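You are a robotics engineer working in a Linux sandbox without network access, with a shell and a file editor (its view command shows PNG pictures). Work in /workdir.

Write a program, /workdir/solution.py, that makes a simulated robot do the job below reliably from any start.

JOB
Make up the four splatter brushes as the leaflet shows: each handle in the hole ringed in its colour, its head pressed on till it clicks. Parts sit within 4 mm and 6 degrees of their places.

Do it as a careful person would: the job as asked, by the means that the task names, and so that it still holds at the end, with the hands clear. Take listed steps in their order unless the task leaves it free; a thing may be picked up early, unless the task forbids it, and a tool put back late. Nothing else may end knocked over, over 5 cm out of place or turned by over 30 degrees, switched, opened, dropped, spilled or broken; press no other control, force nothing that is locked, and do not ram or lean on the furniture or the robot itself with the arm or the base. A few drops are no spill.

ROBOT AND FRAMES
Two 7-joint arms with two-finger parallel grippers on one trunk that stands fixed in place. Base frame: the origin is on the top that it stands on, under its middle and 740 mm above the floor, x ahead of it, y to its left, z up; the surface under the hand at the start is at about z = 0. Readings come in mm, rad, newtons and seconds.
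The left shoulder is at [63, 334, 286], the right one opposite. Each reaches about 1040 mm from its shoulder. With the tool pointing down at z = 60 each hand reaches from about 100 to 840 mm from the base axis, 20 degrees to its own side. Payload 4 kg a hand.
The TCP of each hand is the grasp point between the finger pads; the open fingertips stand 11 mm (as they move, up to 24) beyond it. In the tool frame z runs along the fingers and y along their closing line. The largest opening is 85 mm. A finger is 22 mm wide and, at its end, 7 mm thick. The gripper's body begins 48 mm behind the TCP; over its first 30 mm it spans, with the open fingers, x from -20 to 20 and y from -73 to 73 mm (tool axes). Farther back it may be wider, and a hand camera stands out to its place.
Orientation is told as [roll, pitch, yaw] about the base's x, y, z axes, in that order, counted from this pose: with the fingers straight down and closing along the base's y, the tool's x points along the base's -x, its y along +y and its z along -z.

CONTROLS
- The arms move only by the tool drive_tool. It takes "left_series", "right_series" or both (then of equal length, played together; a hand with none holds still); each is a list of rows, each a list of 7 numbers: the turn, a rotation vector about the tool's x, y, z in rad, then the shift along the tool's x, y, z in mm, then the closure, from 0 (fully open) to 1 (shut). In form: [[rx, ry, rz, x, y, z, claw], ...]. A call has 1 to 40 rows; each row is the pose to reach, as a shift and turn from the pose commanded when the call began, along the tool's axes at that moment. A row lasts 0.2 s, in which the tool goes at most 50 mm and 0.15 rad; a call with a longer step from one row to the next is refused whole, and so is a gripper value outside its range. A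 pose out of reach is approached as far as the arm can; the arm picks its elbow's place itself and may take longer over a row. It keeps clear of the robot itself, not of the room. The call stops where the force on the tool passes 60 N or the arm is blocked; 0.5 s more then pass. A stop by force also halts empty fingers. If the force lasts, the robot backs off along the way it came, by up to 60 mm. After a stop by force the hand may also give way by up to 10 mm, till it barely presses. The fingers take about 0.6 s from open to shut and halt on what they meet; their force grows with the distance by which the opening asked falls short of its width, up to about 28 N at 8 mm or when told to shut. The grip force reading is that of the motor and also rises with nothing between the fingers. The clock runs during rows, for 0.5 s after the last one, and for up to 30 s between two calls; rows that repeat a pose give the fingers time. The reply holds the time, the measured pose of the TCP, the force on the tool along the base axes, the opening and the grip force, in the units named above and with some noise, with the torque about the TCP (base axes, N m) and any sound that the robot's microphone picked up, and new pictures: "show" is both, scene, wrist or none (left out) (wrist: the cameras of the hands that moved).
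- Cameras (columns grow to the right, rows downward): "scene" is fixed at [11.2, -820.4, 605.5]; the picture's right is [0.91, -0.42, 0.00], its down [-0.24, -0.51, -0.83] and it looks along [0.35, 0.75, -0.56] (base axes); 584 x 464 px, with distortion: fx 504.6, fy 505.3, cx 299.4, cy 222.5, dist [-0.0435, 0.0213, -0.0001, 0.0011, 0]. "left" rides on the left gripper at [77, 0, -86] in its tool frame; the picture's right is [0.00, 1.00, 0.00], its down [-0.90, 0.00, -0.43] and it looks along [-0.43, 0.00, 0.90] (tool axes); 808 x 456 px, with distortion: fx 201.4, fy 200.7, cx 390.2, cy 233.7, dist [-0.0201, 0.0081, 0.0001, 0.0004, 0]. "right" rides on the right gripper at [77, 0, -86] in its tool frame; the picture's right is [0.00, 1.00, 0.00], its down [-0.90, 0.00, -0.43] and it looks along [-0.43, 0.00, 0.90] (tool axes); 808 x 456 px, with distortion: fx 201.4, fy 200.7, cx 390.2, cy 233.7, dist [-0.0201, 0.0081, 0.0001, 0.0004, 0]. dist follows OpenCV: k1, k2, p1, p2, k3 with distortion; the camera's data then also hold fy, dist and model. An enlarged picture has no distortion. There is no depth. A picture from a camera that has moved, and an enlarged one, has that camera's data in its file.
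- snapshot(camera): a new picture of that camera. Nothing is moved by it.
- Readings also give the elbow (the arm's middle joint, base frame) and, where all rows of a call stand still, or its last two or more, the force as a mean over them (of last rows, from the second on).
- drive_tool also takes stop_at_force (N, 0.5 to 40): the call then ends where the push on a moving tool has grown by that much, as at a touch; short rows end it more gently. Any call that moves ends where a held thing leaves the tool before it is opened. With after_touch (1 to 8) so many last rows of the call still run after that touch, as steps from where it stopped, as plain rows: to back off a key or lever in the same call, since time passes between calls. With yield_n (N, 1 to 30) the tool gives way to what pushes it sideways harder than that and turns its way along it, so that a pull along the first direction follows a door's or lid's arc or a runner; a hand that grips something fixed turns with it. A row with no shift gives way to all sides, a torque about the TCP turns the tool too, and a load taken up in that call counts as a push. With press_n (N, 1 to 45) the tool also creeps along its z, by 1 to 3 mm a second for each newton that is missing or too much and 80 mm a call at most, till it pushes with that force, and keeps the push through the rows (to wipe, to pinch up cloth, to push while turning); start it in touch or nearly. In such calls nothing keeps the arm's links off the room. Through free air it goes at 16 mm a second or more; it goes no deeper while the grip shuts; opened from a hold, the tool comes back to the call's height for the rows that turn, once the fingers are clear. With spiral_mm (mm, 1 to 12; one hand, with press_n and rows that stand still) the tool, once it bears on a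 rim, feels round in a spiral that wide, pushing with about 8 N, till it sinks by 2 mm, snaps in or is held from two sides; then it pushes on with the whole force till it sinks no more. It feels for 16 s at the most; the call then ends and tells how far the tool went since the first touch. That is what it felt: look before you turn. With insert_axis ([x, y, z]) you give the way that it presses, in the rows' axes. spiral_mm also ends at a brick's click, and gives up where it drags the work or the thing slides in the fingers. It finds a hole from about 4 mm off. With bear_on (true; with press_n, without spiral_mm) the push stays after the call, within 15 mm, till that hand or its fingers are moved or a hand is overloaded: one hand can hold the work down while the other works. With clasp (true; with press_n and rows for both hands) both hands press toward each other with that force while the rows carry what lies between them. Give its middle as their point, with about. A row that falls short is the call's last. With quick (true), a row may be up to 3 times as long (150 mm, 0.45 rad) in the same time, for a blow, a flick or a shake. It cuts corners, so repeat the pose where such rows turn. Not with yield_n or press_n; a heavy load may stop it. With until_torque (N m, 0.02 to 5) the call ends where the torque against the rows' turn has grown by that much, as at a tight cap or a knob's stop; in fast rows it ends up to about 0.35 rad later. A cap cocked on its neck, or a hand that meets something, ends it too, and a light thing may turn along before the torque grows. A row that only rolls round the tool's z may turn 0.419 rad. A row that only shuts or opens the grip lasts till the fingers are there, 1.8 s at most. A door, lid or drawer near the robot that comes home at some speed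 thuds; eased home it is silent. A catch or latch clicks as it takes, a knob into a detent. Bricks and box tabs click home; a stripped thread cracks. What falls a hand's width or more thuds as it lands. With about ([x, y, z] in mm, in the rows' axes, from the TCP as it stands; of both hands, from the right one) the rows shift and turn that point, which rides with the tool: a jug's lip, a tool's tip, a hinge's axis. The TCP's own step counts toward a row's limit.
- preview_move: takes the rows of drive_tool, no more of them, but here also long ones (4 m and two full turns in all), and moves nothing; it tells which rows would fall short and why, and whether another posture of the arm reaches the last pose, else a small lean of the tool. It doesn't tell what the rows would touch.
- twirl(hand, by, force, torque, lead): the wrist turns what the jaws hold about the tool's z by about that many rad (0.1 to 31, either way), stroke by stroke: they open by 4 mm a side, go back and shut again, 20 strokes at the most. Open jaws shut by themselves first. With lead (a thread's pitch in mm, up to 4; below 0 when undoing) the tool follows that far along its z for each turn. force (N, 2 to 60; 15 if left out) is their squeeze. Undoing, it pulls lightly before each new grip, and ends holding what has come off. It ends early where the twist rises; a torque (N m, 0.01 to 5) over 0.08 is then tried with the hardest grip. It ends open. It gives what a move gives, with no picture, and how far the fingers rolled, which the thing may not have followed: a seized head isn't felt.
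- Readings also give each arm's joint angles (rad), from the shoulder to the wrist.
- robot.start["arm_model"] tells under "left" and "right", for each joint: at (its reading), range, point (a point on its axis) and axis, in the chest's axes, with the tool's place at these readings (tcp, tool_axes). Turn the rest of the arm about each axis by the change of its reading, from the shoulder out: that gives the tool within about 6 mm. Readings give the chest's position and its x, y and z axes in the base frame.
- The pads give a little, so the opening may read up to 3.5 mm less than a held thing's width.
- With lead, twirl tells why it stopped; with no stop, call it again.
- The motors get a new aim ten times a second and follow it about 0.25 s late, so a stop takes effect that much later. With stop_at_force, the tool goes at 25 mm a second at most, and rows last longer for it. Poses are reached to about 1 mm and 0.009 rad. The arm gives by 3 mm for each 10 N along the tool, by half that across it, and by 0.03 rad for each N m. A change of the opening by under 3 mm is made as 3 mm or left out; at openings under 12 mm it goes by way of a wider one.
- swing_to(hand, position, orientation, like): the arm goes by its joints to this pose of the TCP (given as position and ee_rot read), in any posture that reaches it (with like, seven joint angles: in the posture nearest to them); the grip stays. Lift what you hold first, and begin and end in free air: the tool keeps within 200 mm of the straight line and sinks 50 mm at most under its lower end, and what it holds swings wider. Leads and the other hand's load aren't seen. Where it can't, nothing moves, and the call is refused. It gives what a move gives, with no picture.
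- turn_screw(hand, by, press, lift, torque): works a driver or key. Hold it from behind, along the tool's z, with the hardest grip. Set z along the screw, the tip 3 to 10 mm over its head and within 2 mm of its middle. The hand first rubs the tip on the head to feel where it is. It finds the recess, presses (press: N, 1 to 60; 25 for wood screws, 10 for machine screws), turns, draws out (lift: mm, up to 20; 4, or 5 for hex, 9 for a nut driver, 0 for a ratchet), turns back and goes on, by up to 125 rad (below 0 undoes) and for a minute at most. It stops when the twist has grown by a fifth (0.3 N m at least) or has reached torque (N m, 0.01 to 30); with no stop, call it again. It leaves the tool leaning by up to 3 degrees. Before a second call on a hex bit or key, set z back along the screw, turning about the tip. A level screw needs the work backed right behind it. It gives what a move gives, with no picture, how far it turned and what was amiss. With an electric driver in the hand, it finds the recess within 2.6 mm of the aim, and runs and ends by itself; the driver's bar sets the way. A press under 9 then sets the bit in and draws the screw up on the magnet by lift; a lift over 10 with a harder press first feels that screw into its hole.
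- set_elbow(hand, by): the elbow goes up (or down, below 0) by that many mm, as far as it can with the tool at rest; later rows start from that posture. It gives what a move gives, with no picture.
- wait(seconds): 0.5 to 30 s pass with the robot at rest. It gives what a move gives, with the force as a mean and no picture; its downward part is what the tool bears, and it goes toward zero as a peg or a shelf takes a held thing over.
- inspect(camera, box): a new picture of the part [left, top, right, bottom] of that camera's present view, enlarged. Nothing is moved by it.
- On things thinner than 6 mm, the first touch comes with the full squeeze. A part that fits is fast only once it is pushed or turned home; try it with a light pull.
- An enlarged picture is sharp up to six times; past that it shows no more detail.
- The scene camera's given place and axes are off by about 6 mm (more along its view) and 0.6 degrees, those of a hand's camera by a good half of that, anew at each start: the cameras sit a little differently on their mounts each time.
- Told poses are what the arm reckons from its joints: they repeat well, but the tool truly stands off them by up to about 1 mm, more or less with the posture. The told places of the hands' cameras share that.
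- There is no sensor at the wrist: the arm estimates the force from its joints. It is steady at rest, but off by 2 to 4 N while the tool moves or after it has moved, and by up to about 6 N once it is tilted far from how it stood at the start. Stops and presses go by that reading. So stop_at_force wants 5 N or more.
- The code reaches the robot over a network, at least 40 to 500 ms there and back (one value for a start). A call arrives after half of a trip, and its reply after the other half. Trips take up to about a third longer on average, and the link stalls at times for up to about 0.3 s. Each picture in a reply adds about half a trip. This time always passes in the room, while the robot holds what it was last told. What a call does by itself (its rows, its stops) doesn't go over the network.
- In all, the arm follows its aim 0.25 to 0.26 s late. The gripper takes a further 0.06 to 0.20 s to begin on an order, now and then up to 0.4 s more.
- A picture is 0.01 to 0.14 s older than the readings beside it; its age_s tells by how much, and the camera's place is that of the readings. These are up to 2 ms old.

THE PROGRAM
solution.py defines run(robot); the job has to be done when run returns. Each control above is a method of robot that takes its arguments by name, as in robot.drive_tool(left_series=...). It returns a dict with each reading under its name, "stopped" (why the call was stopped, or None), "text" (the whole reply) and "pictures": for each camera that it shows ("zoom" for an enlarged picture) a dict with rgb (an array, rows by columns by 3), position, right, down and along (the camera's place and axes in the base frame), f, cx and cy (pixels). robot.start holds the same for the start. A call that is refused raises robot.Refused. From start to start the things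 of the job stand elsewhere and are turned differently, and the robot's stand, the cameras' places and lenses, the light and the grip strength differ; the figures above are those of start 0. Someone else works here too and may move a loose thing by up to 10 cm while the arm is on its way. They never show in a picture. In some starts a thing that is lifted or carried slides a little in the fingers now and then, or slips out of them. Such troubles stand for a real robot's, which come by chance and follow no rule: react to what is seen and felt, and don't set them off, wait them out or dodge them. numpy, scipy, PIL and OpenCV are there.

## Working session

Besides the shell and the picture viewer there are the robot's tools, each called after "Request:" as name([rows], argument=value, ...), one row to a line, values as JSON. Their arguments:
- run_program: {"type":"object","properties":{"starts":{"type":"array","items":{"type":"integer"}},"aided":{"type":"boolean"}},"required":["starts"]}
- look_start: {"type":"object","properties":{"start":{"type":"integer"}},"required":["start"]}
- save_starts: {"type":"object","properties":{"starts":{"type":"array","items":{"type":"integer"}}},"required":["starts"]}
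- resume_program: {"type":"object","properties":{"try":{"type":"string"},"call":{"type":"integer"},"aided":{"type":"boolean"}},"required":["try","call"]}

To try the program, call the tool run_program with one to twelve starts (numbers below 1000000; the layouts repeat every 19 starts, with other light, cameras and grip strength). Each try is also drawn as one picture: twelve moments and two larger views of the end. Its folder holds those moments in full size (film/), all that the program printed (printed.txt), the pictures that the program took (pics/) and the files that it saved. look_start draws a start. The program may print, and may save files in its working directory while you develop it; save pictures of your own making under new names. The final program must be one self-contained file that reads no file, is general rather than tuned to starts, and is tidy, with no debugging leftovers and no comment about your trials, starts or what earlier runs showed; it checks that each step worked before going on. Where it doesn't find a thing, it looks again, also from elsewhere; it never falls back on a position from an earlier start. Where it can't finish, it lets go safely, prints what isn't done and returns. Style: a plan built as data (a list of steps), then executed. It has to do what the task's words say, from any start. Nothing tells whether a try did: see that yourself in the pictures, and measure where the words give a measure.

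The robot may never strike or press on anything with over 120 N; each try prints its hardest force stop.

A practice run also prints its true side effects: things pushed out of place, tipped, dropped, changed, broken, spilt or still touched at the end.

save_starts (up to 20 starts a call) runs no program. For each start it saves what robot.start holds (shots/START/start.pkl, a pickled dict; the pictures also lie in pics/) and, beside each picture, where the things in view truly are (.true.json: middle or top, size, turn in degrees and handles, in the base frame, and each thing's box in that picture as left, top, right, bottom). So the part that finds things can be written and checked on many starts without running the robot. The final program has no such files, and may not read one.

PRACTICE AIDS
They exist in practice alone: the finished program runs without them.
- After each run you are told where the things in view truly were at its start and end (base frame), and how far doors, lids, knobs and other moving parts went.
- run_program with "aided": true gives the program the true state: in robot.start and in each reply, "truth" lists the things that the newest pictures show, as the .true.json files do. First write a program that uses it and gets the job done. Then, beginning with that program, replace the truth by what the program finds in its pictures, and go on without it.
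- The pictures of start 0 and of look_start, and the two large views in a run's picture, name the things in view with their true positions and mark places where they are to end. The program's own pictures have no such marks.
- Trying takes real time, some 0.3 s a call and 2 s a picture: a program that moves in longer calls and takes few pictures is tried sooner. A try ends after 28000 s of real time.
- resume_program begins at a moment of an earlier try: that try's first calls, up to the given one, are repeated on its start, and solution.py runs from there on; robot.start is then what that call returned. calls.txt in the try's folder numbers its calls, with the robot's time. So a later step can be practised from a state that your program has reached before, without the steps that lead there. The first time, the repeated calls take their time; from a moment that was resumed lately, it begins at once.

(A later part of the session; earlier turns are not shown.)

```bash
cd /workdir && cat src/h_look.py
```

```text
# ---------------------------------------------------------------- looking for the things

# Sets of places to look from; y counts towards the looking arm's own side.
LOOKOUTS = (((350, 230, 400), (350, -230, 400)),
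            ((400, 380, 380), (330, 60, 420), (400, -180, 380)),
            ((300, 140, 440), (470, 330, 350), (310, -200, 360)))
LEAST_MATCH = {"leaflet": 0.55, "stand": 0.18, "rack": 0.35, "board": 0.3}
LEAST_FIT, FAINT_FIT = 0.2, 0.15
HAIR_TINTS = {"flat": (-0.78, 0.63, -0.48), "stencil": (-0.12, 0.21, -0.18),
              "fan": (-0.14, 0.25, -0.24), "round": (-1.05, 0.26, -0.01)}


def label(name):
    return f"{name} handle" if name in RINGS else f"{name} head" if name in HEADS else name


def overview(cell, arm, attempt):
    """Wide pictures of the whole table, from other places after each failure."""
    cell.use(arm)
    spots, views = np.array(LOOKOUTS[(cell.troubles + attempt) % len(LOOKOUTS)]) * [1, arm.side, 1], []
    for spot in sorted(spots, key=lambda spot: spot[1] * np.sign(-arm.pose.p[1])):
        cell.go(arm, [Way((down_at(spot, 0, -arm.side * lean),), 20 * lean) for lean in (0, 0.3, 0.5)])
        view = arm.zoom([arm.lens["cx"] - 235, 0, arm.lens["cx"] + 235, 265])
        views.append(view.behind(SHAPES[arm.load].blocks(arm.pose @ arm.held) if arm.load else []))
    return views


def table_chart(views, hidden=()):
    chart = Chart(views, np.arange(70, 700, 3.0), np.arange(-620, 560, 3.0))
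    chart.hide([*hidden, *(rod((60, y, 0), (60, y, 250), 48) for y in (-330, 330))])
    return chart


def follow_stand(cell, arm, sighting, views):
    """Keep the stand's known place unless wide views show it elsewhere; then measure it from close by."""
    last, ends = cell.places["stand"], [[-90, 0, 0], [90, 0, 0]]
    fits = [fit_level(FIXTURES["stand"], pose, views, 3.0, (5, 3), spacing=2.5) for pose in (last, sighting)]
    pose, fit = best_of([(fits[0][0], fits[0][1] + 0.05), fits[1]])
    note("follow", "stand", (fits[0][1], fits[1][1], np.abs(pose.out(ends) - last.out(ends)).max()), pose)  #dbg
    if fit > FAINT_FIT and np.abs(pose.out(ends) - last.out(ends)).max() > 4:
        cell.place_stand(pose)
        views = cell.views(arm, pose.out(RING_TOP * UP), 250, height=150)
        cell.place_stand(fit_level(FIXTURES["stand"], pose, views, 3.0, (6, 3))[0])


def find_fixtures(cell, arm, views):
    chart = table_chart(views)
    arm.mat, cell.bare = chart.mat, chart.bare_mat()
    for name, low, high in (("leaflet", -0.6, 0.6), ("stand", 0, 2 * np.pi), ("rack", 0, np.pi), ("board", 0, np.pi)):
        pose, match = chart.find(STAMPS[name], low, high)
        if name != "leaflet":
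            pose, _ = fit_level(SHAPES[name], pose, views, 5.0, (10, 4), spacing=2.5)
        note("fixture", name, match, pose)  #dbg
        if name == "stand" and name in cell.places:
            follow_stand(cell, arm, pose, views)
        elif match > LEAST_MATCH[name]:
            cell.places[name] = pose
        if name in cell.places:
            chart.hide(SHAPES[name].blocks(cell.places[name]))
        elif name in ("leaflet", "stand"):
            raise Trouble(f"the {name} is not in view")


def handle_guess(chart, colour, heights):
    """The pose of a lying handle that best matches a chart, and how well."""
    def best_at(height):
        pose, match = chart.find(handle_stamp(colour, height), 0, 2 * np.pi)
        return lying(pose.p + height * UP, SHOULDER / 2, yaw_of(pose)), match

    return best_of(map(best_at, heights))


def survey(cell, arm, attempt=0):
    """Note where the fixtures and the loose handles are; returns a chart that shows the loose heads."""
    views = overview(cell, arm, attempt)
    find_fixtures(cell, arm, views)
    known = [block for name in ("leaflet", *cell.in_stand()) for block in SHAPES[name].blocks(cell.places[name])]
    chart = table_chart(views, known + BLACK_FOOT.blocks(cell.places["stand"]))
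    for colour in RINGS:
        if colour not in (arm.load, *cell.in_stand()):
            cell.places.pop(colour, None)
            guess, match = handle_guess(chart, colour, (25, 9, 59))
            note("sighted", colour, match, guess)  #dbg
            if match > 0.4:
                cell.places[colour] = guess
    return chart


def calibrate(cell, hand):
    """Find the stand, and from its rings how the hand's camera sits on its mount."""
    arm = cell.arms[hand]
    cell.places.pop("stand", None)
    find_fixtures(cell, arm, overview(cell, arm, 0))
    middle = cell.places["stand"].out(RING_TOP * UP)
    views = cell.views(arm, middle, 250, height=75) + cell.views(arm, middle, 250, rolls=(-1.0, 1.2), height=200)
    arm.mount, stand = true_mount(views, CAMERA, cell.places["stand"])
    cell.place_stand(stand)
    note("calibrated", "stand", 0, stand)  #dbg
    return True


def chart_about(arm, views, point, half, pitch, hidden=()):
    steps = np.arange(-half, half, pitch)
    chart = Chart(views, point[0] + steps, point[1] + steps, arm.mat)
    chart.hide(list(hidden))
    return chart


def examine_handle(cell, arm, colour, spot):
    """Look closely for a handle that lies or leans, and note its pose if it is there."""
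    views = cell.views(arm, spot, 140)
    chart = chart_about(arm, views, spot, 85, 2.0, BLACK_FOOT.blocks(cell.places["stand"]))
    guess, _ = handle_guess(chart, colour, (7, 16, 25, 40, 59))
    yaw = np.arctan2(*guess.axis[1::-1])
    guesses = [lying(guess.along(SHOULDER / 2 + way * along), SHOULDER / 2 + along, yaw + np.arccos(way), dip)
               for way in (1, -1) for dip in (0, -0.3, 0.3, -0.6, 0.6) for along in ((0, -28, 28) if dip else (0,))]
    pose, _ = best_fit(HANDLE, guesses, views)
    pose, fit = best_fit(HANDLE, [pose @ level(0, 0, slide, 0) for slide in (0, -8, 8, -16, 16)], views)
    body, spigot = (colours(tint_along(pose, views, *stretch) - arm.mat) for stretch in ((10, 85), (98, 104)))
    note("examine", colour, (fit, body[colour], spigot["metal"]), pose)  #dbg
    if fit > LEAST_FIT and body[colour] > 0.5 and spigot["metal"] > 0.3:
        cell.places[colour] = pose


def head_fit(arm, name, ferrule, spot, views):
    """The pose about a ferrule in which a head best explains the views, and how well its outline and hair agree."""
    guesses = [lying(ferrule, 16, yaw, 0.15) for yaw in np.arange(12) * np.pi / 6]
    guesses += [level(*point[:2], 0, yaw) for point in (ferrule, spot) for yaw in (0, np.pi / 2)]
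    if name == "stencil":  # Its hair is cut flat, so it can stand on it.
        guesses += [Pose(np.r_[point[:2], HEADS[name].length], TOOL_DOWN) for point in (ferrule, spot)]
    pose, fit = best_fit(HEADS[name], guesses, views)
    off = (tint_along(pose, views, 36, 45) - arm.mat - HAIR_TINTS[name]) / [0.5, 0.12, 0.14]
    note("kind", name, (fit, *off), pose)  #dbg
    return pose, fit - 0.02 * (off ** 2).sum()


def shiniest(chart, spot):
    """The place near a spot that looks most like a ferrule, and how much."""
    off = np.linalg.norm((chart.grid - spot)[..., :2], axis=-1)
    near = (off < 33) * np.exp(-0.5 * (off / 35) ** 2)
    shine, height = max(((near * chart.spottiness("metal", height), height) for height in (9, 17, 33, 61)),
                        key=lambda found: found[0].max())
    return chart.grid.reshape(-1, 3)[shine.argmax()] + height * UP, shine.max()


def examine_spot(cell, arm, spot):
    """Look closely at a spot, and note which heads are there and how they lie."""
    views = cell.views(arm, spot, 100)
    chart, kinds = chart_about(arm, views, spot, 51, 1.5), [name for name in HEADS if name not in cell.in_stand()]
    solids = cell.things(without=("rack", "board", *HEADS, *RINGS))
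    for least_shine in (-np.inf, 0.16, 0.16, 0.16)[:len(kinds)]:
        ferrule, shine = shiniest(chart, spot)
        note("shine", "flat", shine, level(*ferrule, 0))  #dbg
        if shine < least_shine:
            return
        fits = {name: head_fit(arm, name, ferrule, spot, views) for name in kinds}
        name = max(kinds, key=lambda name: fits[name][1])
        pose, fit = fits[name]
        note("spot", name, [fit[1] for fit in fits.values()], pose)  #dbg
        if fit < LEAST_FIT or clearance(solids, pose.along(16)[None]) < 3:
            return
        cell.places[name] = pose
        kinds.remove(name)
        chart.hide(HEADS[name].blocks(pose))
        views = [view.behind(HEADS[name].blocks(pose)) for view in views]


def examine(cell, arm, name):
    """Look closely where a part was last seen; it is forgotten unless it is still about there."""
    part, last = SHAPES[name], cell.places[name]
    spot = last.along(part.length - 30 if is_upright(last) else 50 if name in RINGS else 16)
    arm = cell.handy(arm, spot)
    if is_upright(last):
        views = cell.views(arm, spot, 85)
        screens = [block for other in ("stand", *cell.in_stand()) if other != name and other not in RINGS
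                   for block in SHAPES[other].blocks(cell.places[other])]
        pose, fit = shaken_fit(part, last, [view.behind(screens) for view in views])
        note("upright", name, fit, pose)  #dbg
        if fit > FAINT_FIT and pose.axis[2] > 0.98:
            cell.places[name] = pose
            return
    del cell.places[name]
    if name in RINGS:
        examine_handle(cell, arm, name, spot)
    else:
        examine_spot(cell, arm, spot)


def search_heads(cell, arm, chart, name, afresh):
    """Examine each clear spot of metal that no known head explains, and fainter spots till the head is found."""
    def on_table(spots):
        return [spot for spot in spots if cv2.pointPolygonTest(table, spot[:2].tolist(), False) >= 0]

    table = cv2.convexHull(cell.bare[0][:, :2].astype(np.float32))
    seen = [cell.places[head].along(16) for head in HEADS if head in cell.places and not afresh]
    clear = on_table(chart.spots("metal", 0.4))[:6]
    faint = [spot for spot in on_table(chart.spots("thing", 0.25)) if clearance(cell.things()[1:], spot[None]) > 12]
    doubtful = on_table(chart.spots("metal", 0.25))[:7] + faint[:3] + chart.spots("metal", 0.1)[:9]
    for rank, spot in enumerate(clear + doubtful):
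        wanted = name not in cell.places or rank < len(clear) and set(HEADS) - set(cell.in_stand())
        if wanted and all(np.linalg.norm(spot - point) > 25 for point in seen):
            seen.append(spot)
            with contextlib.suppress(OutOfReach):
                examine_spot(cell, cell.handy(arm, spot), spot)


def locate(cell, arm, name, seat):
    """Make sure where a part is now; one that is not on the table may have dropped into its seat."""
    for attempt in range(4):
        if attempt or name not in cell.places or not cell.surveyed:
            chart = survey(cell, cell.other(arm) if attempt == 2 else arm, attempt)
            if name in HEADS:
                search_heads(cell, arm, chart, name, afresh=attempt > 0)
            cell.surveyed = True
        if attempt == 1:
            cell.places.setdefault(name, seat)
        if name in cell.places:
            examine(cell, arm, name)
        if name in cell.places:
            return cell.places[name]
    raise DeadEnd(f"the {label(name)} is nowhere to be seen")
```

```bash
cd /workdir && cat src/i_work.py
```

```text
# ---------------------------------------------------------------- handling the parts

STAND_OFF, LIFT, RELEASE = 45.0, 60.0, 14.0
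FULL_PRESS, SIDE_PRESS = 30.0, 6.0
FAIR_COST, LAST_RESORT = 4.5, 6.5


def ways_to_put(held, opening, targets):
    """Ways that bring a part, held so, straight down to each of some (cost, pose)."""
    tools = [(cost, target @ held.inverse()) for cost, target in targets]
    return [Way((tool.shifted((LIFT + 30) * UP), tool.shifted(45 * UP), tool,
                 tool.shifted(25 * UP - STAND_OFF * tool.axis)), cost, opening) for cost, tool in tools]


def way_to_take(tool, cost, opening):
    near = tool.shifted(-STAND_OFF * tool.axis)
    return Way((near.shifted(40 * UP), near, tool, tool.shifted(LIFT * UP)), cost, opening)


def seat(cell, name):
    """Where a part belongs: a handle in its hole, a head on its handle's shoulder."""
    return cell.places["stand"] @ level(RINGS[BRUSHES.get(name, name)], 0, HOLE_FLOOR + SHOULDER * (name in HEADS), 0)


def headings(place, count):
    return [place @ level(0, 0, 0, yaw) for yaw in np.arange(count) * 2 * np.pi / count]


def fitted_poses(cell, name):
    """(cost, pose) for each way that a part may be turned on its seat."""
    return [(0, pose) for pose in headings(seat(cell, name), 2 if SHAPES[name].bladed else 8 if name in HEADS else 16)]


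def next_grip(name, pose):
    return RAISING_GRIP if name in HEADS and not is_upright(pose) else FITTING_GRIPS[name]


def best_take(cell, arm, name, pose, grips, limit=np.inf, onward=True):
    """The cost and the particulars of the cheapest way to take a part.

    Its fitting grip counts only if the part can be brought onward to its seat in it.
    Earlier grips and this arm are preferred; the choice grows freer with each failed try.
    """
    def later(way):
        if grip is not FITTING_GRIPS[name] or not onward:
            return 0.0
        puts = ways_to_put(way.there.inverse() @ pose, grip.widths[1] + RELEASE, fitted_poses(cell, name))
        return 0.0 if any(choose(taker, [put], blocks, 2.0)[1] for put in puts) else np.inf

    things, best = cell.things([name]), (limit, None)
    for rank, grip in enumerate(grips):
        if LAST_RESORT * rank > best[0]:
            break
        holds = list(free_holds(grip, SHAPES[name], pose, things))
        for taker, extra in ((arm, LAST_RESORT * rank), (cell.other(arm), LAST_RESORT * rank + 2.5)):
            blocks = things + cell.other(taker).parked
            ways = [way_to_take(tool, cost + extra + arm.rng.uniform(0, 3 * cell.misses[name]), opening)
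                    for cost, opening, tool in holds]
            cost, way, posture = choose(taker, ways, blocks, 2.0, best[0], later)
            if way is not None:
                best = (cost, (taker, grip, way, posture))
    return best


def squared(held, flat):
    """A pose in the hand as the pads leave it: the axis midway between them, a blade flat against them."""
    return Pose(held.p * [1, 0, 1], axes_from(held.axis * [1, 0, 1], held.R[:, 0] * [1, not flat, 1]))


def take(cell, name, arm, grip, way, posture):
    """Come down on a part, aim once more by a close picture and shut the fingers on it."""
    part, last = SHAPES[name], cell.places[name]
    cell.misses[name] += 1
    cell.travel(cell.use(arm), posture)
    arm.opening = way.opening
    arm.glide(way.poses[1])
    middle = last.along(part.length / 2)
    pose, fit = fit_outline(part, last, [arm.look(middle, 1.5 * part.length)],
                            freedoms(np.diag([1.0, 1.0, 0.3]), [0.02 * UP]), middle, (3.5,))
    note("pregrasp", name, (fit, arm.side, way.cost, np.degrees(angle_between(-way.there.axis, last.axis)), *last.into(pose.p)), pose)  #dbg
    if fit < FAINT_FIT:
        raise Trouble(f"the {label(name)} is no longer where it was")
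    arm.glide(pose @ last.inverse() @ way.there)
    arm.grip(0)
    note("shut", name, (arm.width, *arm.read("ft_force")), pose)  #dbg
    del cell.places[name]
    if not grip.widths[0] < arm.width < grip.widths[1]:
        arm.grip(way.opening)
        raise Trouble(f"the fingers did not shut on the {label(name)}")
    arm.load, arm.hold, arm.held = name, grip, squared(arm.pose.inverse() @ pose, grip is BLADE_GRIP)
    arm.deliveries, arm.clicked, cell.misses[name] = 0, False, 0
    return arm


def check_hold(arm):
    if arm.width < 1.8:
        name, arm.load = arm.load, None
        raise Trouble(f"the {label(name)} slipped out of the fingers")


def pinch_point(held):
    return held.along(held.into([0, 0, PAD_TIP - 10])[2])


def slipped(held, swivel, slide=0.0):
    """A pose in the hand once it has turned between the pads and slid along its axis."""
    pivot, spin = pinch_point(held), turn([0, swivel, 0])
    return Pose(pivot - spin @ pivot + slide * held.axis, spin) @ held


def gauge(arm):
    """Measure anew how the load sits in the fingers; returns the view, or None if the load is not made out in it."""
    def fit_after(swivel=0.0, slide=0.0):
        guess = tool @ slipped(before, swivel, slide)
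        pose, fit = fit_outline(part, guess, [view], basis, tool.out(pinch_point(before)), (4, 2))
        # Seen end on, a part has so few edges that it fits too easily.
        sidelong = np.sin(angle_between(pose.axis, pose.along(20) - view.camera.p))
        return pose, fit * min(0.6 + 1.4 * sidelong, 1)

    check_hold(arm)
    part, tool, before = SHAPES[arm.load], arm.pose, arm.held
    view = arm.look(tool.out(before.along(0.2 * part.length)), 1.7 * part.length)
    (x, y, z), along = tool.R.T, tool.R @ before.axis
    across, swing = (2.5, 0.04) if part is HANDLE else (0.6, 0.05)
    basis = freedoms([4.0 * along, 0.3 * y, across * cross(along, y)], [0.01 * x, swing * y, 0.01 * z])
    pose, fit = fit_after()
    pose, fit = best_of([(pose, fit + 0.03), *map(fit_after, (0.15, -0.15, 0.35, -0.35)),
                         *(fit_after(slide=slide) for slide in (-24, -16, -8, 6, 16))])
    if fit < LEAST_FIT:
        pose, fit = best_of(fit_after(swivel, slide) for swivel in np.arange(-1.5, 1.6, 0.15) for slide in (0, -12))
    held = tool.inverse() @ pose
    note("gauge", arm.load, (fit, *(held.p - arm.held.p), np.degrees(turn_between(arm.held.R, held.R))[1]), pose)  #dbg
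    if fit < LEAST_FIT:
        return None
    arm.held = held
    if angle_between(held.axis, before.axis) > 0.25:
        raise Trouble(f"the {label(arm.load)} has turned in the fingers")
    return view


def carry(cell, arm, targets, **options):
    """Carry the load to above the best of some (cost, pose), and return that pose."""
    check_hold(arm)
    way = cell.go(arm, ways_to_put(arm.held, arm.width + RELEASE, targets), margin=2.0, **options)
    check_hold(arm)
    return way.there @ arm.held


def least_turned(target, arm, bladed=False):
    """The pose that lays the load's axis, and maybe its blade, along a target's with the least turn."""
    x = (arm.pose @ arm.held).R[:, 0]
    return Pose(target.p, axes_from(target.axis, target.R[:, 0] * np.sign(x @ target.R[:, 0]) if bladed else x))


def draw_back(arm):
    """Take the empty hand away along its fingers, and open it wide."""
    arm.glide(arm.pose.shifted(-STAND_OFF * arm.pose.axis))
    arm.glide(arm.pose.shifted(25 * UP))
    arm.grip(FULL_OPENING)


def let_go(cell, arm):
    """Stop pushing, open the fingers, note where the load was left and draw back."""
    check_hold(arm)
    arm.slide(arm.pose)
    cell.places[arm.load], arm.load = arm.pose @ arm.held, None
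    arm.grip(arm.width + RELEASE)
    draw_back(arm)


def free_spots(cell, arm, room):
    """(cost, place) of the handiest places on the bare mat that have this much room round them."""
    spots, bare = cell.bare
    gap = np.minimum(bare, clearance(cell.things()[1:], spots[:, None] + 10 * UP))
    own, other = (np.linalg.norm((spots - either.chain.points[1])[:, :2], axis=1) for either in (arm, cell.other(arm)))
    cost = (np.linalg.norm(spots - arm.pose.p, axis=1) / 200 + np.abs(own - 450) / 150
            + np.maximum(room + 30 - gap, 0) / 15 + np.maximum(300 - other, 0) / 20)
    chosen = []
    for k in np.argsort(cost):
        if gap[k] > room and spots[k, 0] > 240 and all(np.linalg.norm(spots[k] - spot) > 70 for _, spot in chosen):
            chosen.append((cost[k], spots[k]))
    return chosen[:5]


def places_to_stand(cell, arm):
    return [(cost, pose) for cost, spot in free_spots(cell, arm, 55) for pose in headings(level(*spot, 0), 8)]


def places_to_lay(cell, arm):
    """Poses for the load to lie on the mat with the hand above it, its upper end more or less towards the shoulder."""
    part, targets = SHAPES[arm.load], []
    rolled = Pose(np.zeros(3), axes_from(UP, arm.held.R.T @ [0.01, 0, -1])).inverse()
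    for cost, spot in free_spots(cell, arm, part.length / 2 + 25):
        inward = np.arctan2(*(arm.chain.points[1] - spot)[1::-1])
        for swerve in (0.3, -0.3, 0.9, -0.9, 1.5, -1.5, 2.3, -2.3):
            axis = heading(inward + swerve)
            foot = spot + part.radii(2.0)[0] * UP - part.length / 2 * axis
            targets.append((cost + 0.3 * abs(swerve), Pose(foot, axes_from(axis, UP)) @ rolled))
    return targets


def put_aside(cell, arm):
    """Stand the head in the hand on the mat if its hold allows that, else lay the load there."""
    def later(way):
        pose = way.there @ arm.held
        cost, choice = best_take(cell, arm, arm.load, pose, [next_grip(arm.load, pose)], LAST_RESORT)
        return max(cost - FAIR_COST, 0) if choice else LAST_RESORT

    standing = places_to_stand(cell, arm) if arm.load in HEADS and arm.hold is not FREEING_GRIP else []
    target = carry(cell, arm, standing + [(cost + 20, pose) for cost, pose in places_to_lay(cell, arm)], later=later)
    arm.glide((target @ arm.held.inverse()).shifted(50 * UP))
    gauge(arm)
    tool = least_turned(target, arm) @ arm.held.inverse()
    if not arm.slide(tool.shifted(16 * UP), step=5.0, stop_at_force=12):
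        arm.slide(tool.shifted(-8 * UP), step=1.5, stop_at_force=6)
    note("down", arm.load, (arm.pose.p[2] - tool.p[2], *arm.read("ft_force")), arm.pose @ arm.held)  #dbg
    let_go(cell, arm)


def hover(arm, height, aim):
    """Hold the load a little above the pose that aim finds in a picture, till a new picture asks for no change."""
    for _ in range(4):
        view = gauge(arm)
        if view is None:
            raise Trouble(f"the {label(arm.load)} is not where it was in the fingers")
        tool = aim(view) @ arm.held.inverse()
        goal, here = tool.shifted(height * UP), arm.pose
        if np.linalg.norm(goal.p - here.p) < 3 and np.linalg.norm(turn_between(here.R, goal.R)) < 0.04:
            break
        arm.glide(goal)
    return tool


def sits(pose, place):
    """Whether a part stands at a place."""
    off = place.into(pose.p)
    return np.linalg.norm(off[:2]) < 7 and abs(off[2]) < 3.2 and angle_between(pose.axis, UP) < 0.08


def insert_handle(cell, arm, colour):
    """Bring the handle in the hand down into its hole."""
    def aim(view):
        stand, fit = fit_level(FIXTURES["stand"], cell.places["stand"], [view], 1.5, (5, 2))
        note("ring", "stand", (fit, *cell.places["stand"].into(stand.p)), stand)  #dbg
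        if fit < LEAST_FIT:
            raise Trouble("the stand is no longer where it was")
        hole = stand @ level(RINGS[colour], 0, HOLE_FLOOR, 0)
        if np.linalg.norm(hole.p - seat(cell, colour).p) > 4:
            cell.place_stand(stand)
        return least_turned(hole, arm)

    target = carry(cell, arm, fitted_poses(cell, colour))
    arm.glide((target @ arm.held.inverse()).shifted(68 * UP))
    # A swivel towards the camera hardly shows in a picture, so the later tries allow for one each way.
    for swivel in (0.0, 0.08, -0.11):
        goal = hover(arm, 58, aim) @ arm.held
        arm.held = slipped(arm.held, swivel)
        tool = goal @ arm.held.inverse()
        arm.glide(tool.shifted(40 * UP))
        arm.slide(tool.shifted(-3 * UP), step=3.0, stop_at_force=14)
        note("insert", colour, (arm.pose.p[2] - tool.p[2], *arm.read("ft_force")), arm.pose @ arm.held)  #dbg
        if arm.pose.p[2] < tool.p[2] + 12:
            return let_go(cell, arm)
        arm.slide(tool.shifted(58 * UP))
    raise Trouble(f"the {colour} handle does not go into its hole")


def mount_head(cell, arm, name, colour):
    """Bring the head in the hand down over the handle's spigot, and press it home."""
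    def aim(view):
        last = cell.places[colour]
        basis = freedoms(np.diag([1.5, 1.5, 0.2]), 0.008 * np.eye(3)[:2])
        pose, fit = fit_outline(HANDLE, last, [view], basis, last.along(15), (5, 2))
        note("spigot", colour, (fit, *(pose.along(107) - last.along(107))), pose)  #dbg
        if fit < FAINT_FIT:
            cell.fitted.discard(colour)
            raise Trouble(f"the {colour} handle is no longer where it was")
        cell.places[colour] = pose
        return Pose(pose.along(SHOULDER), target.R)

    target = carry(cell, arm, fitted_poses(cell, name))
    arm.glide((target @ arm.held.inverse()).shifted(48 * UP))
    tool = hover(arm, 32, aim)
    arm.slide(tool.shifted(-1 * UP), step=1.5, stop_at_force=7)
    note("mount", name, (arm.pose.p[2] - tool.p[2], *arm.read("ft_force")), arm.pose @ arm.held)  #dbg
    press_home(cell, arm, tool)


def press_home(cell, arm, tool):
    """Push the head in the hand down a little at a time till it clicks, with the tool near this pose, and let go.

    A head that is on its spigot without a click is let go of too, as lifting it would draw the handle out.
    """
    rest, home = arm.read("ft_force"), tool @ arm.held
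    for _ in range(24):
        push = arm.read("ft_force") - rest
        overdone = np.linalg.norm(push[:2]) > SIDE_PRESS or arm.pose.p[2] < tool.p[2] - 8
        if arm.clicked or push[2] > FULL_PRESS or overdone:
            break
        arm.slide(arm.aim.shifted(-2.4 * UP), step=0.8)
        check_hold(arm)
    note("press", arm.load, (arm.clicked, _, arm.width, *push), arm.pose @ arm.held)  #dbg
    if not arm.clicked:
        gauge(arm)
        if push[2] < 5 or (arm.pose @ arm.held).p[2] > home.p[2] + 9:
            raise Trouble(f"the {label(arm.load)} did not go onto its spigot")
    if arm.clicked or push[2] > FULL_PRESS:
        cell.fitted.add(arm.load)
    let_go(cell, arm)


def reseat_head(cell, arm, name, place):
    """Set a head that is on its spigot straight and press it home, without lifting it."""
    home = name in cell.fitted and sits(cell.places[name], place)
    _, choice = best_take(cell, arm, name, cell.places[name], [FITTING_GRIPS[name]], onward=False)
    if choice is None:
        raise Trouble(f"the {name} head cannot be gripped on its handle")
    arm = take(cell, name, *choice)
    arm.clicked |= home
    tool = least_turned(place, arm, HEADS[name].bladed) @ arm.held.inverse()
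    arm.slide(tool.shifted(((arm.pose @ arm.held).p - place.p) * UP), step=2.0, stop_at_force=12)
    press_home(cell, arm, tool)


def pick_up(cell, arm, name):
    """Lift a part in the most useful hold that its place allows, or else a neighbour that hems it in."""
    def distance(other):
        return np.linalg.norm(cell.places[other].along(30) - cell.places[name].along(30))

    loose = set(cell.places) - set(FIXTURES) - set(cell.in_stand())
    for part in sorted(filter(lambda other: distance(other) < 110, loose | {name}), key=distance):
        pose = cell.places[part]
        _, choice = best_take(cell, arm, part, pose, [next_grip(part, pose), FREEING_GRIP])
        if choice is not None:
            arm = take(cell, part, *choice)
            cell.fitted.discard(part)
            arm.glide(arm.pose.shifted(LIFT * UP))
            return check_hold(arm)
    raise DeadEnd(f"the {label(name)} cannot be gripped where it is")


def ready_to_deliver(arm, name):
    """Whether the hand has this part in the hold for fitting it, and has not yet failed twice with that hold."""
    arm.deliveries += 1
    return arm.load == name and arm.hold is FITTING_GRIPS[name] and arm.deliveries <= 2
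```

```bash
cd /workdir && cat src/j_plan.py
```

```text
# ---------------------------------------------------------------- the job
# Each move brings its step nearer to its goal, and returns True only once the goal is seen to hold.

def raise_hands(cell):
    """Take both hands up and in, clear of whatever is on the table."""
    for arm in cell.arms.values():
        x, y, z = arm.pose.p
        arm.slide(Pose(np.array([min(x, 430), y, max(z, 380)]), arm.pose.R), step=40)
    return all(arm.pose.p[2] > 330 for arm in cell.arms.values())


def set_handle(cell, colour):
    """Fetch a handle, put it in its hole, or see that it stands there."""
    if ready_to_deliver(cell.working, colour):
        insert_handle(cell, cell.working, colour)
    elif cell.working.load:
        put_aside(cell, cell.working)
    elif sits(locate(cell, cell.arms["left"], colour, seat(cell, colour)), seat(cell, colour)):
        cell.fitted.add(colour)
    else:
        pick_up(cell, cell.arms["left"], colour)
    return colour in cell.fitted


def fit_head(cell, name):
    """Fetch a head, stand it on the mat for a better hold, press it on, or see that it is home and square."""
    colour = BRUSHES[name]
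    if colour not in cell.fitted:
        set_handle(cell, colour)
    elif ready_to_deliver(cell.working, name):
        mount_head(cell, cell.working, name, colour)
    elif cell.working.load:
        put_aside(cell, cell.working)
    else:
        pose = locate(cell, cell.arms["right"], name, seat(cell, name))
        place = seat(cell, name)
        twist = np.arcsin(abs(pose.R[:, 0] @ place.R[:, 1])) * HEADS[name].bladed
        if name in cell.fitted and sits(pose, place) and twist < 0.17:
            return True
        if is_upright(pose) and np.linalg.norm(pose.p - place.p) < 18:
            reseat_head(cell, cell.arms["right"], name, place)
        else:
            pick_up(cell, cell.arms["right"], name)
    return False


@dataclass(frozen=True)
class Step:
    """A goal in words, and the move that works towards it."""
    goal: str
    move: object
    details: tuple = ()


PLAN = [
    Step("raise the hands", raise_hands),
    Step("calibrate the right camera", calibrate, ("right",)),
    Step("calibrate the left camera", calibrate, ("left",)),
    Step("stand the red handle in its hole", set_handle, ("red",)),
    Step("stand the blue handle in its hole", set_handle, ("blue",)),
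    Step("stand the black handle in its hole", set_handle, ("black",)),
    Step("stand the yellow handle in its hole", set_handle, ("yellow",)),
    Step("press the flat head onto the red handle", fit_head, ("flat",)),
    Step("press the stencil head onto the blue handle", fit_head, ("stencil",)),
    Step("press the fan head onto the black handle", fit_head, ("fan",)),
    Step("press the round head onto the yellow handle", fit_head, ("round",)),
    Step("check the flat brush once more", fit_head, ("flat",)),
    Step("check the stencil brush once more", fit_head, ("stencil",)),
    Step("check the fan brush once more", fit_head, ("fan",)),
]
MOVES_PER_STEP, DEAD_ENDS_PER_STEP = 40, 5


def get_clear(arm):
    """Take a hand, with or without its load, away from whatever it is near, as far as the arm can."""
    if arm.load and arm.width < 1.8:
        arm.load = None
    with contextlib.suppress(OutOfReach):
        if arm.load:
            arm.glide(arm.pose.shifted(np.clip(260 - arm.pose.p[2], 0, LIFT + 30) * UP))
        elif arm.pose.p[2] < 230:
            draw_back(arm)
    if not arm.load:
        arm.grip(FULL_OPENING)


def carry_out(cell, step):
    """Repeat a step's move till its goal holds; after any trouble, get clear and look over the table first."""
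    dead_ends = 0
    for _ in range(MOVES_PER_STEP):
        try:
            if cell.upset:
                get_clear(cell.working)
                if cell.working.load:
                    survey(cell, cell.working)
                cell.upset = cell.surveyed = False
            if step.move(cell, *step.details):
                return True
        except cell.mishaps as trouble:
            print(f"Trouble while trying to {step.goal}: {trouble}")
            cell.troubles, cell.upset = cell.troubles + 1, True
            dead_ends += isinstance(trouble, DeadEnd)
            if dead_ends == DEAD_ENDS_PER_STEP:
                break
            if cell.troubles > 12: return False  #dbg
    return False


def finish(cell):
    """Put down whatever is still held, and take the hands away."""
    arm = cell.working
    with contextlib.suppress(*cell.mishaps):
        if cell.upset:
            get_clear(arm)
        if arm.load:
            put_aside(cell, arm)
    with contextlib.suppress(*cell.mishaps):
        if arm.load:
            arm.slide(arm.pose.shifted(-arm.pose.p[2] * UP), step=5.0, stop_at_force=10)
            let_go(cell, arm)
    with contextlib.suppress(*cell.mishaps):
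        cell.park(arm)


def run(robot):
    robot = spy(robot)  #dbg
    cell = Cell(robot)
    undone = list(itertools.dropwhile(lambda step: carry_out(cell, step), PLAN))
    finish(cell)
    for step in undone:
        print(f"Not done: {step.goal}")
    if not undone:
        print("All four brushes are made up.")
```

```bash
cd /workdir && cat src/b_shapes.py src/d_survey.py
```

```text
# ---------------------------------------------------------------- the things

def ellipse(x, y, z, a, b, spacing):
    t = np.linspace(0, 2 * np.pi, int(np.pi * (a + b) / spacing) + 1, endpoint=False)
    return (np.column_stack([x + a * np.cos(t), y + b * np.sin(t), np.full_like(t, z)]),
            np.column_stack([-a * np.sin(t), b * np.cos(t), np.zeros_like(t)]))


def joined(lines):
    points, tangents = zip(*lines)
    return np.vstack(points), unit(np.vstack(tangents))


@dataclass(frozen=True)
class Part:
    """A head or handle: elliptic sections (z, half width in x, in y) from the socket or butt up.

    creases: the sections that show as edges; barrel: the z up to which it is round and thick.
    """
    sections: tuple
    creases: tuple
    barrel: float
    hair_from: float = np.inf
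    bladed: bool = False

    @property
    def length(self):
        return self.sections[-1][0]

    def radii(self, z):
        s = np.array(self.sections)
        return [np.interp(z, s[:, 0], s[:, k], left=1e-3, right=1e-3) for k in (1, 2)]

    def balls(self, pose):
        z = np.linspace(8, self.length - 8, int(self.length / 12))
        return np.column_stack([pose.along(z[:, None]), np.maximum(self.radii(z)[0], 9.5)])

    def blocks(self, pose):
        body = box((0, 0, self.length / 2), (0, 0, self.length / 2 - 5), self.sections[1][1])
        blades = [box((0, 0, z), (a - b, 0, 3), b) for z, a, b in self.sections if a > 12]
        return [solid.at(pose) for solid in (body, *blades)]

    def outline(self, eye, spacing):
        """Points and directions of the edges that the part shows to an eye in its own frame."""
        lines = [ellipse(0, 0, z, a, b, spacing) for z, a, b in self.creases]
        angles = np.linspace(0, 2 * np.pi, 73)
        cos, sin = np.cos(angles), np.sin(angles)
        for (z0, a0, b0), (z1, a1, b1) in zip(self.sections, self.sections[1:]):
            if z1 - z0 < 1.5:
                continue
            da, db = (a1 - a0) / (z1 - z0), (b1 - b0) / (z1 - z0)
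            z = np.arange(z0 + 0.7, z1 - 0.5, spacing)[:, None]
            a, b = a0 + da * (z - z0), b0 + db * (z - z0)
            facing = (b * cos * (eye[0] - a * cos) + a * sin * (eye[1] - b * sin)
                      - (da * b * cos ** 2 + db * a * sin ** 2) * (eye[2] - z))
            i, j = np.nonzero(facing[:, :-1] * facing[:, 1:] < 0)
            t = angles[j] + angles[1] * facing[i, j] / (facing[i, j] - facing[i, j + 1])
            lines.append((np.column_stack([a[i, 0] * np.cos(t), b[i, 0] * np.sin(t), z[i, 0]]),
                          np.column_stack([da * np.cos(t), db * np.sin(t), np.ones_like(t)])))
        points, tangents = joined(lines)
        ray = points[:, None] + unit(eye - points)[:, None] * np.array([0.5, 1, 2, 3.5, 6, 10, 15, 22])[:, None]
        a, b = self.radii(ray[..., 2])
        seen = ((ray[..., 0] / a) ** 2 + (ray[..., 1] / b) ** 2 > 0.985).all(1)
        return points[seen], tangents[seen]


@dataclass(frozen=True)
class Fixture:
    """A thing that stands level: its solids, and the circles (x, y, z, r) and slab that show as edges."""
    solids: tuple
    circles: tuple = ()
    slab: tuple = ()
    hair_from = np.inf

    def blocks(self, pose):
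        return [solid.at(pose) for solid in self.solids]

    def outline(self, eye, spacing):
        lines = [ellipse(x, y, z, r, r, spacing) for x, y, z, r in self.circles]
        for out, along in itertools.permutations(np.eye(3)[:2], 2) if self.slab else ():
            run = np.arange(2 - along @ self.slab, along @ self.slab - 1, 2 * spacing)[:, None] * along
            for side in (-1, 1):
                heights = (0, self.slab[2]) if side * out @ eye > out @ self.slab + 0.15 * eye[2] else self.slab[2:]
                lines += [(run + side * out * self.slab + z * UP, 0 * run + along) for z in heights]
        return joined(lines)


FERRULE = ((0, 9.3, 9.3), (3.1, 9.3, 9.3), (4.1, 8.35, 8.35), (20.1, 8.35, 8.35))


def head_part(mouth, hair, bladed=False):
    """A head, from the section where the hair leaves the ferrule and the sections of the hair."""
    tapered = mouth[2] < 7
    rims = ((0, 4.8, 4.8),) + (FERRULE if tapered else FERRULE[:-1])
    barrel = FERRULE[-1][0] if tapered else mouth[0]
    return Part(FERRULE + (mouth,) + hair, rims + (mouth, hair[-1]), barrel, mouth[0], bladed)


HEADS = {
    "flat": head_part((32.1, 9.5, 3.2), ((45, 10.5, 2.9), (55.5, 10, 0.8)), True),
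    "stencil": head_part((32.1, 8.35, 8.35), ((51.5, 9.5, 9.5),)),
    "fan": head_part((32.1, 4.9, 3.0), ((50, 18.5, 1.8), (53.6, 10, 1.5), (55.2, 2, 1.2)), True),
    "round": head_part((32.1, 4.8, 4.8), ((42.5, 4.9, 4.9), (51.5, 3.3, 3.3), (59, 0.6, 0.6))),
}
BRUSHES = {"flat": "red", "stencil": "blue", "fan": "black", "round": "yellow"}
SHOULDER = 95.0
# A handle's ends are listed thrice, so that they weigh against its long sides in a fit.
HANDLE = Part(sections=((0, 5.9, 5.9), (1.2, 6.7, 6.7), (SHOULDER, 6.7, 6.7),
                        (SHOULDER + 0.01, 3.5, 3.5), (105.9, 3.5, 3.5), (106.7, 2.8, 2.8)),
              creases=((0, 5.9, 5.9), (SHOULDER, 6.7, 6.7), (106.7, 2.8, 2.8)) * 3, barrel=SHOULDER)

RINGS = {"red": -90.0, "blue": -30.0, "black": 30.0, "yellow": 90.0}
RING_TOP, RING_RADIUS, HOLE_FLOOR = 52.0, 17.5, 20.5
PEGS = tuple(itertools.product((-35, 35), (-41, 41)))
FIXTURES = {
    "stand": Fixture((box((0, 0, 5), (120, 42, 5)), box((0, 0, 26), (117, 31, 26))),
                     circles=tuple((x, 0, RING_TOP, RING_RADIUS) for x in RINGS.values())),
    "rack": Fixture((box((0, 0, 4), (80, 110, 4)), *(box((x, 0, 17), (9, 96, 9)) for x in (-32.5, 32.5))),
                    slab=(80, 110, 8)),
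    "board": Fixture((box((0, 0, 4), (75, 85, 4)), *(box((x, y, 10), (0.6, 0.6, 4.4), 2.7) for x, y in PEGS)),
                     circles=tuple((x, y, 17, 3.2) for x, y in PEGS), slab=(75, 85, 8)),
    "leaflet": Fixture((Block(Pose(np.array([85, 0, 123]), turn([0, 0.47, 0])), (20, 212, 150)),
                        box((145, 0, 100), (50, 212, 100)))),
}
# The rim of the stand's foot, which could be taken for the black handle.
BLACK_FOOT = Fixture(tuple(box((side * x, side * y, 5), half) for side in (-1, 1)
                           for x, y, half in ((0, 36, (120, 6, 5)), (115, 0, (5, 42, 5)))))
WALL = box((435, 0, 500), (200, 900, 500))
SHAPES = {**FIXTURES, **HEADS, **dict.fromkeys(RINGS, HANDLE)}


# ---------------------------------------------------------------- finding things by their colours

def ramp(value, low, high):
    return np.clip((value - low) / (high - low), 0, 1)


def tints(rgb):
    """Log brightness, and red and blue against green."""
    r, g, b = np.moveaxis(np.log(rgb + 8), -1, 0)
    return np.stack([(r + g + b) / 3, r - g, b - g], -1)


def colours(tint):
    """How much each pixel looks like each material, from its tint against the green mat's."""
    light, warm, cool = np.moveaxis(tint, -1, 0)
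    red, blue = ramp(warm, 0.5, 0.8), ramp(cool - warm, 0.3, 0.6)
    yellow = ramp(-cool, 0.45, 0.65) * (1 - red)
    plain = (1 - red) * (1 - blue) * (1 - yellow)
    mat = 1 - ramp(np.hypot(warm, cool), 0.05, 0.1)
    return {"red": red, "blue": blue, "yellow": yellow, "mat": mat, "thing": 1 - mat,
            "black": plain * (1 - mat) * ramp(-light, 0.3, 0.55) * ramp(cool, -0.2, -0.08),
            "wood": plain * ramp(warm - cool, 0.3, 0.45),
            "metal": plain * ramp(0.65 * warm + 0.76 * cool, 0.035, 0.08) * ramp(light, -0.45, -0.15)}


def patch(colour, height, x, half, rim, weight=1.0):
    """Stamp rows (colour, height, x, half size, weight) for a rectangle that stands out from its rim."""
    outer = np.add(half, rim)
    share = np.prod(half) / (np.prod(outer) - np.prod(half))
    return [(colour, height, x, half, weight * (1 + share)), (colour, height, x, outer, -weight * (1 + share))]


def slab_stamp(half):
    """A wooden rectangle: the band inside its edge against the band outside."""
    return patch("wood", 8, 0, half, 10) + patch("wood", 8, 0, np.subtract(half, 12), 12, -0.7)


def handle_stamp(colour, height):
    return patch(colour, height, 0, (47, 6), 12) + patch("metal", height, 53, (6, 3.5), 7, 0.25)


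STAMPS = {
    "leaflet": [("metal", 5, 12, (12, 210), 1.0), ("thing", 5, -12, (12, 235), -1.0)],
    "stand": [row for colour, x in RINGS.items() for row in patch(colour, RING_TOP, x, (15, 15), 9, 0.25)],
    "rack": slab_stamp((80, 110)),
    "board": slab_stamp((75, 85)),
}


class Chart:
    """The colours in some views, laid flat on a grid over the table."""

    def __init__(self, views, xs, ys, mat=None):
        self.views, self.pitch = views, xs[1] - xs[0]
        self.grid = np.stack(np.meshgrid(xs, ys, [0.0], indexing="ij"), -1)[:, :, 0]
        self.tints = [tints(cv2.GaussianBlur(view.rgb, (0, 0), 0.7)) for view in views]
        self.mat = self.mat_tint() if mat is None else mat
        self.colours = [colours((tint - self.mat).astype(np.float32)) for tint in self.tints]
        self.shown = [np.ones(view.rgb.shape[:2], np.float32) for view in views]

    def mat_tint(self):
        samples = []
        for view, tint in zip(self.views, self.tints):
            pixels = view.project(self.grid)
            near = np.linalg.norm(self.grid - view.camera.p * [1, 1, 0], axis=-1) < 250
            samples.append(view.sample(tint, pixels)[view.holds(pixels) & near])
        samples = np.vstack(samples)
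        return np.median(samples[samples[:, 1] < np.median(samples[:, 1])], axis=0)

    def hide(self, blocks):
        """Leave out the pixels that show these blocks, the fingers or their load."""
        signs = np.array(list(itertools.product((-1, 1), repeat=3)))
        for view, shown in zip(self.views, self.shown):
            for block in view.screens + blocks:
                corners = view.project(block.pose.out(signs * np.add(block.half, block.padding + 3)))
                cv2.fillConvexPoly(shown, cv2.convexHull(np.clip(corners, -2e4, 2e4).astype(np.int32)), 0)

    def layer(self, colour, height):
        points, total, weights = self.grid + height * UP, 0.0, 1e-6
        for view, found, shown in zip(self.views, self.colours, self.shown):
            pixels = view.project(points)
            steep = unit(view.camera.p - points)[..., 2] ** 8
            weight = view.holds(pixels) * view.sample(shown, pixels) * steep
            total, weights = total + weight * view.sample(found[colour], pixels), weights + weight
        return (total / weights).astype(np.float32)

    def bare_mat(self):
        """The places on the mat, and how far round each it is bare."""
        mat = cv2.GaussianBlur(self.layer("mat", 0), (0, 0), 1) > 0.4
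        room = self.pitch * ndimage.distance_transform_edt(np.pad(mat, 1))[1:-1, 1:-1]
        places, room = self.grid[::6, ::6].reshape(-1, 3), room[::6, ::6].ravel()
        if room.max() < 50:
            raise Trouble("the mat is not in view")
        return places[room > 12], room[room > 12]

    def match(self, stamp, yaws):
        """The best pose of a stamp on the chart and how well it fits."""
        layers = {row[:2]: self.layer(*row[:2]) for row in stamp}
        reach = int(max(np.hypot(abs(row[2]) + row[3][0], row[3][1]) for row in stamp) / self.pitch) + 1
        x, y = np.mgrid[-reach:reach + 1, -reach:reach + 1] * self.pitch
        best = (-np.inf, None)
        for yaw in yaws:
            u, v = x * np.cos(yaw) + y * np.sin(yaw), y * np.cos(yaw) - x * np.sin(yaw)
            kernels = dict.fromkeys(layers, 0.0)
            for colour, height, middle, half, weight in stamp:
                inside = ramp(np.minimum(half[0] - np.abs(u - middle), half[1] - np.abs(v)) / self.pitch, -0.5, 0.5)
                kernels[colour, height] += weight * inside / inside.sum()
            fit = sum(cv2.filter2D(layers[key], -1, kernels[key], borderType=cv2.BORDER_CONSTANT) for key in layers)
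            cell = np.unravel_index(fit.argmax(), fit.shape)
            best = max(best, (float(fit[cell]), level(*self.grid[cell], yaw)), key=lambda found: found[0])
        return best[::-1]

    def find(self, stamp, low, high):
        pose, _ = self.match(stamp, np.arange(low, high, 0.13))
        return self.match(stamp, yaw_of(pose) + np.linspace(-0.075, 0.075, 7))

    def spottiness(self, colour, height):
        """Where there is a spot of this colour and of a ferrule's size."""
        layer, size = self.layer(colour, height), 1 / self.pitch
        return cv2.GaussianBlur(layer, (0, 0), 6 * size) - 1.6 * cv2.GaussianBlur(layer, (0, 0), 25 * size)

    def spots(self, colour, least, height=13.0):
        """The places of the spots of a colour, the clearest first."""
        clear = self.spottiness(colour, height)
        peaks = (clear == ndimage.maximum_filter(clear, int(22 / self.pitch) | 1)) & (clear > least)
        return list(self.grid[peaks][np.argsort(-clear[peaks])] + height * UP)


def lying(point, anchor, yaw, dip=0.0):
    """The pose of a part that lies with the place anchor mm up its axis at a point."""
    axis = np.cos(dip) * heading(yaw) - np.sin(dip) * UP
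    return Pose(point - anchor * axis, axes_from(axis, heading(yaw + np.pi / 2)))


def fit_part(part, pose, views, spread, swing, reaches, spacing=1.2):
    """Fit a head or handle that may shift and turn in every way, but keeps level if it stands on the mat or a board."""
    tilts = [swing * pose.R[:, 0], swing * pose.R[:, 1]]
    if abs(pose.axis[2]) > 0.99 and pose.along(part.length / 2)[2] < 45:
        pose, tilts = Pose(pose.p, axes_from(pose.axis * UP, pose.R[:, 0])), []
    basis = freedoms(spread * np.eye(3), tilts + [1.5 * swing * pose.axis] * part.bladed)
    return fit_outline(part, pose, views, basis, pose.along(0.45 * part.length), reaches, spacing)


def shaken_fit(part, pose, views):
    """A close fit, started afresh from poses round about so that it does not rest on a wrong edge."""
    best = fit_part(part, pose, views, 2.0, 0.08, (3,))
    rolls = [level(0, 0, 0, roll) for roll in np.arange(1, 8) * np.pi / 8] * part.bladed
    tips = [Pose(25 * (UP - turn(way) @ UP), turn(way)) for way in 0.09 * np.vstack([np.eye(3)[:2], -np.eye(3)[:2]])]
    for shakes in (rolls, [level(0, 0, 2.5, 0), level(0, 0, -2.5, 0)] + tips, [level(0, 0, 0, 0)]):
        best = best_of([best] + [fit_part(part, best[0] @ shake, views, 1.0, 0.07, (2,)) for shake in shakes])
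    return best


def best_fit(part, guesses, views):
    """Fit a part roughly from each guess, and closely from the best of them."""
    fits = sorted((fit_part(part, guess, views, 4.0, 0.17, (7, 3), 2.5) for guess in guesses), key=lambda fit: -fit[1])
    pose, _ = best_of(fit_part(part, pose, views, 2.0, 0.08, (3,)) for pose, _ in fits[:3])
    return shaken_fit(part, pose, views)


def tint_along(pose, views, low, high):
    """The usual tint of a part over a stretch of its axis."""
    points = pose.along(np.linspace(low, high, 12)[:, None])
    samples = [view.sample(cv2.blur(view.rgb, (9, 9)), view.project(points)[None])[0] for view in views]
    return np.median(tints(np.vstack(samples)), axis=0)
```

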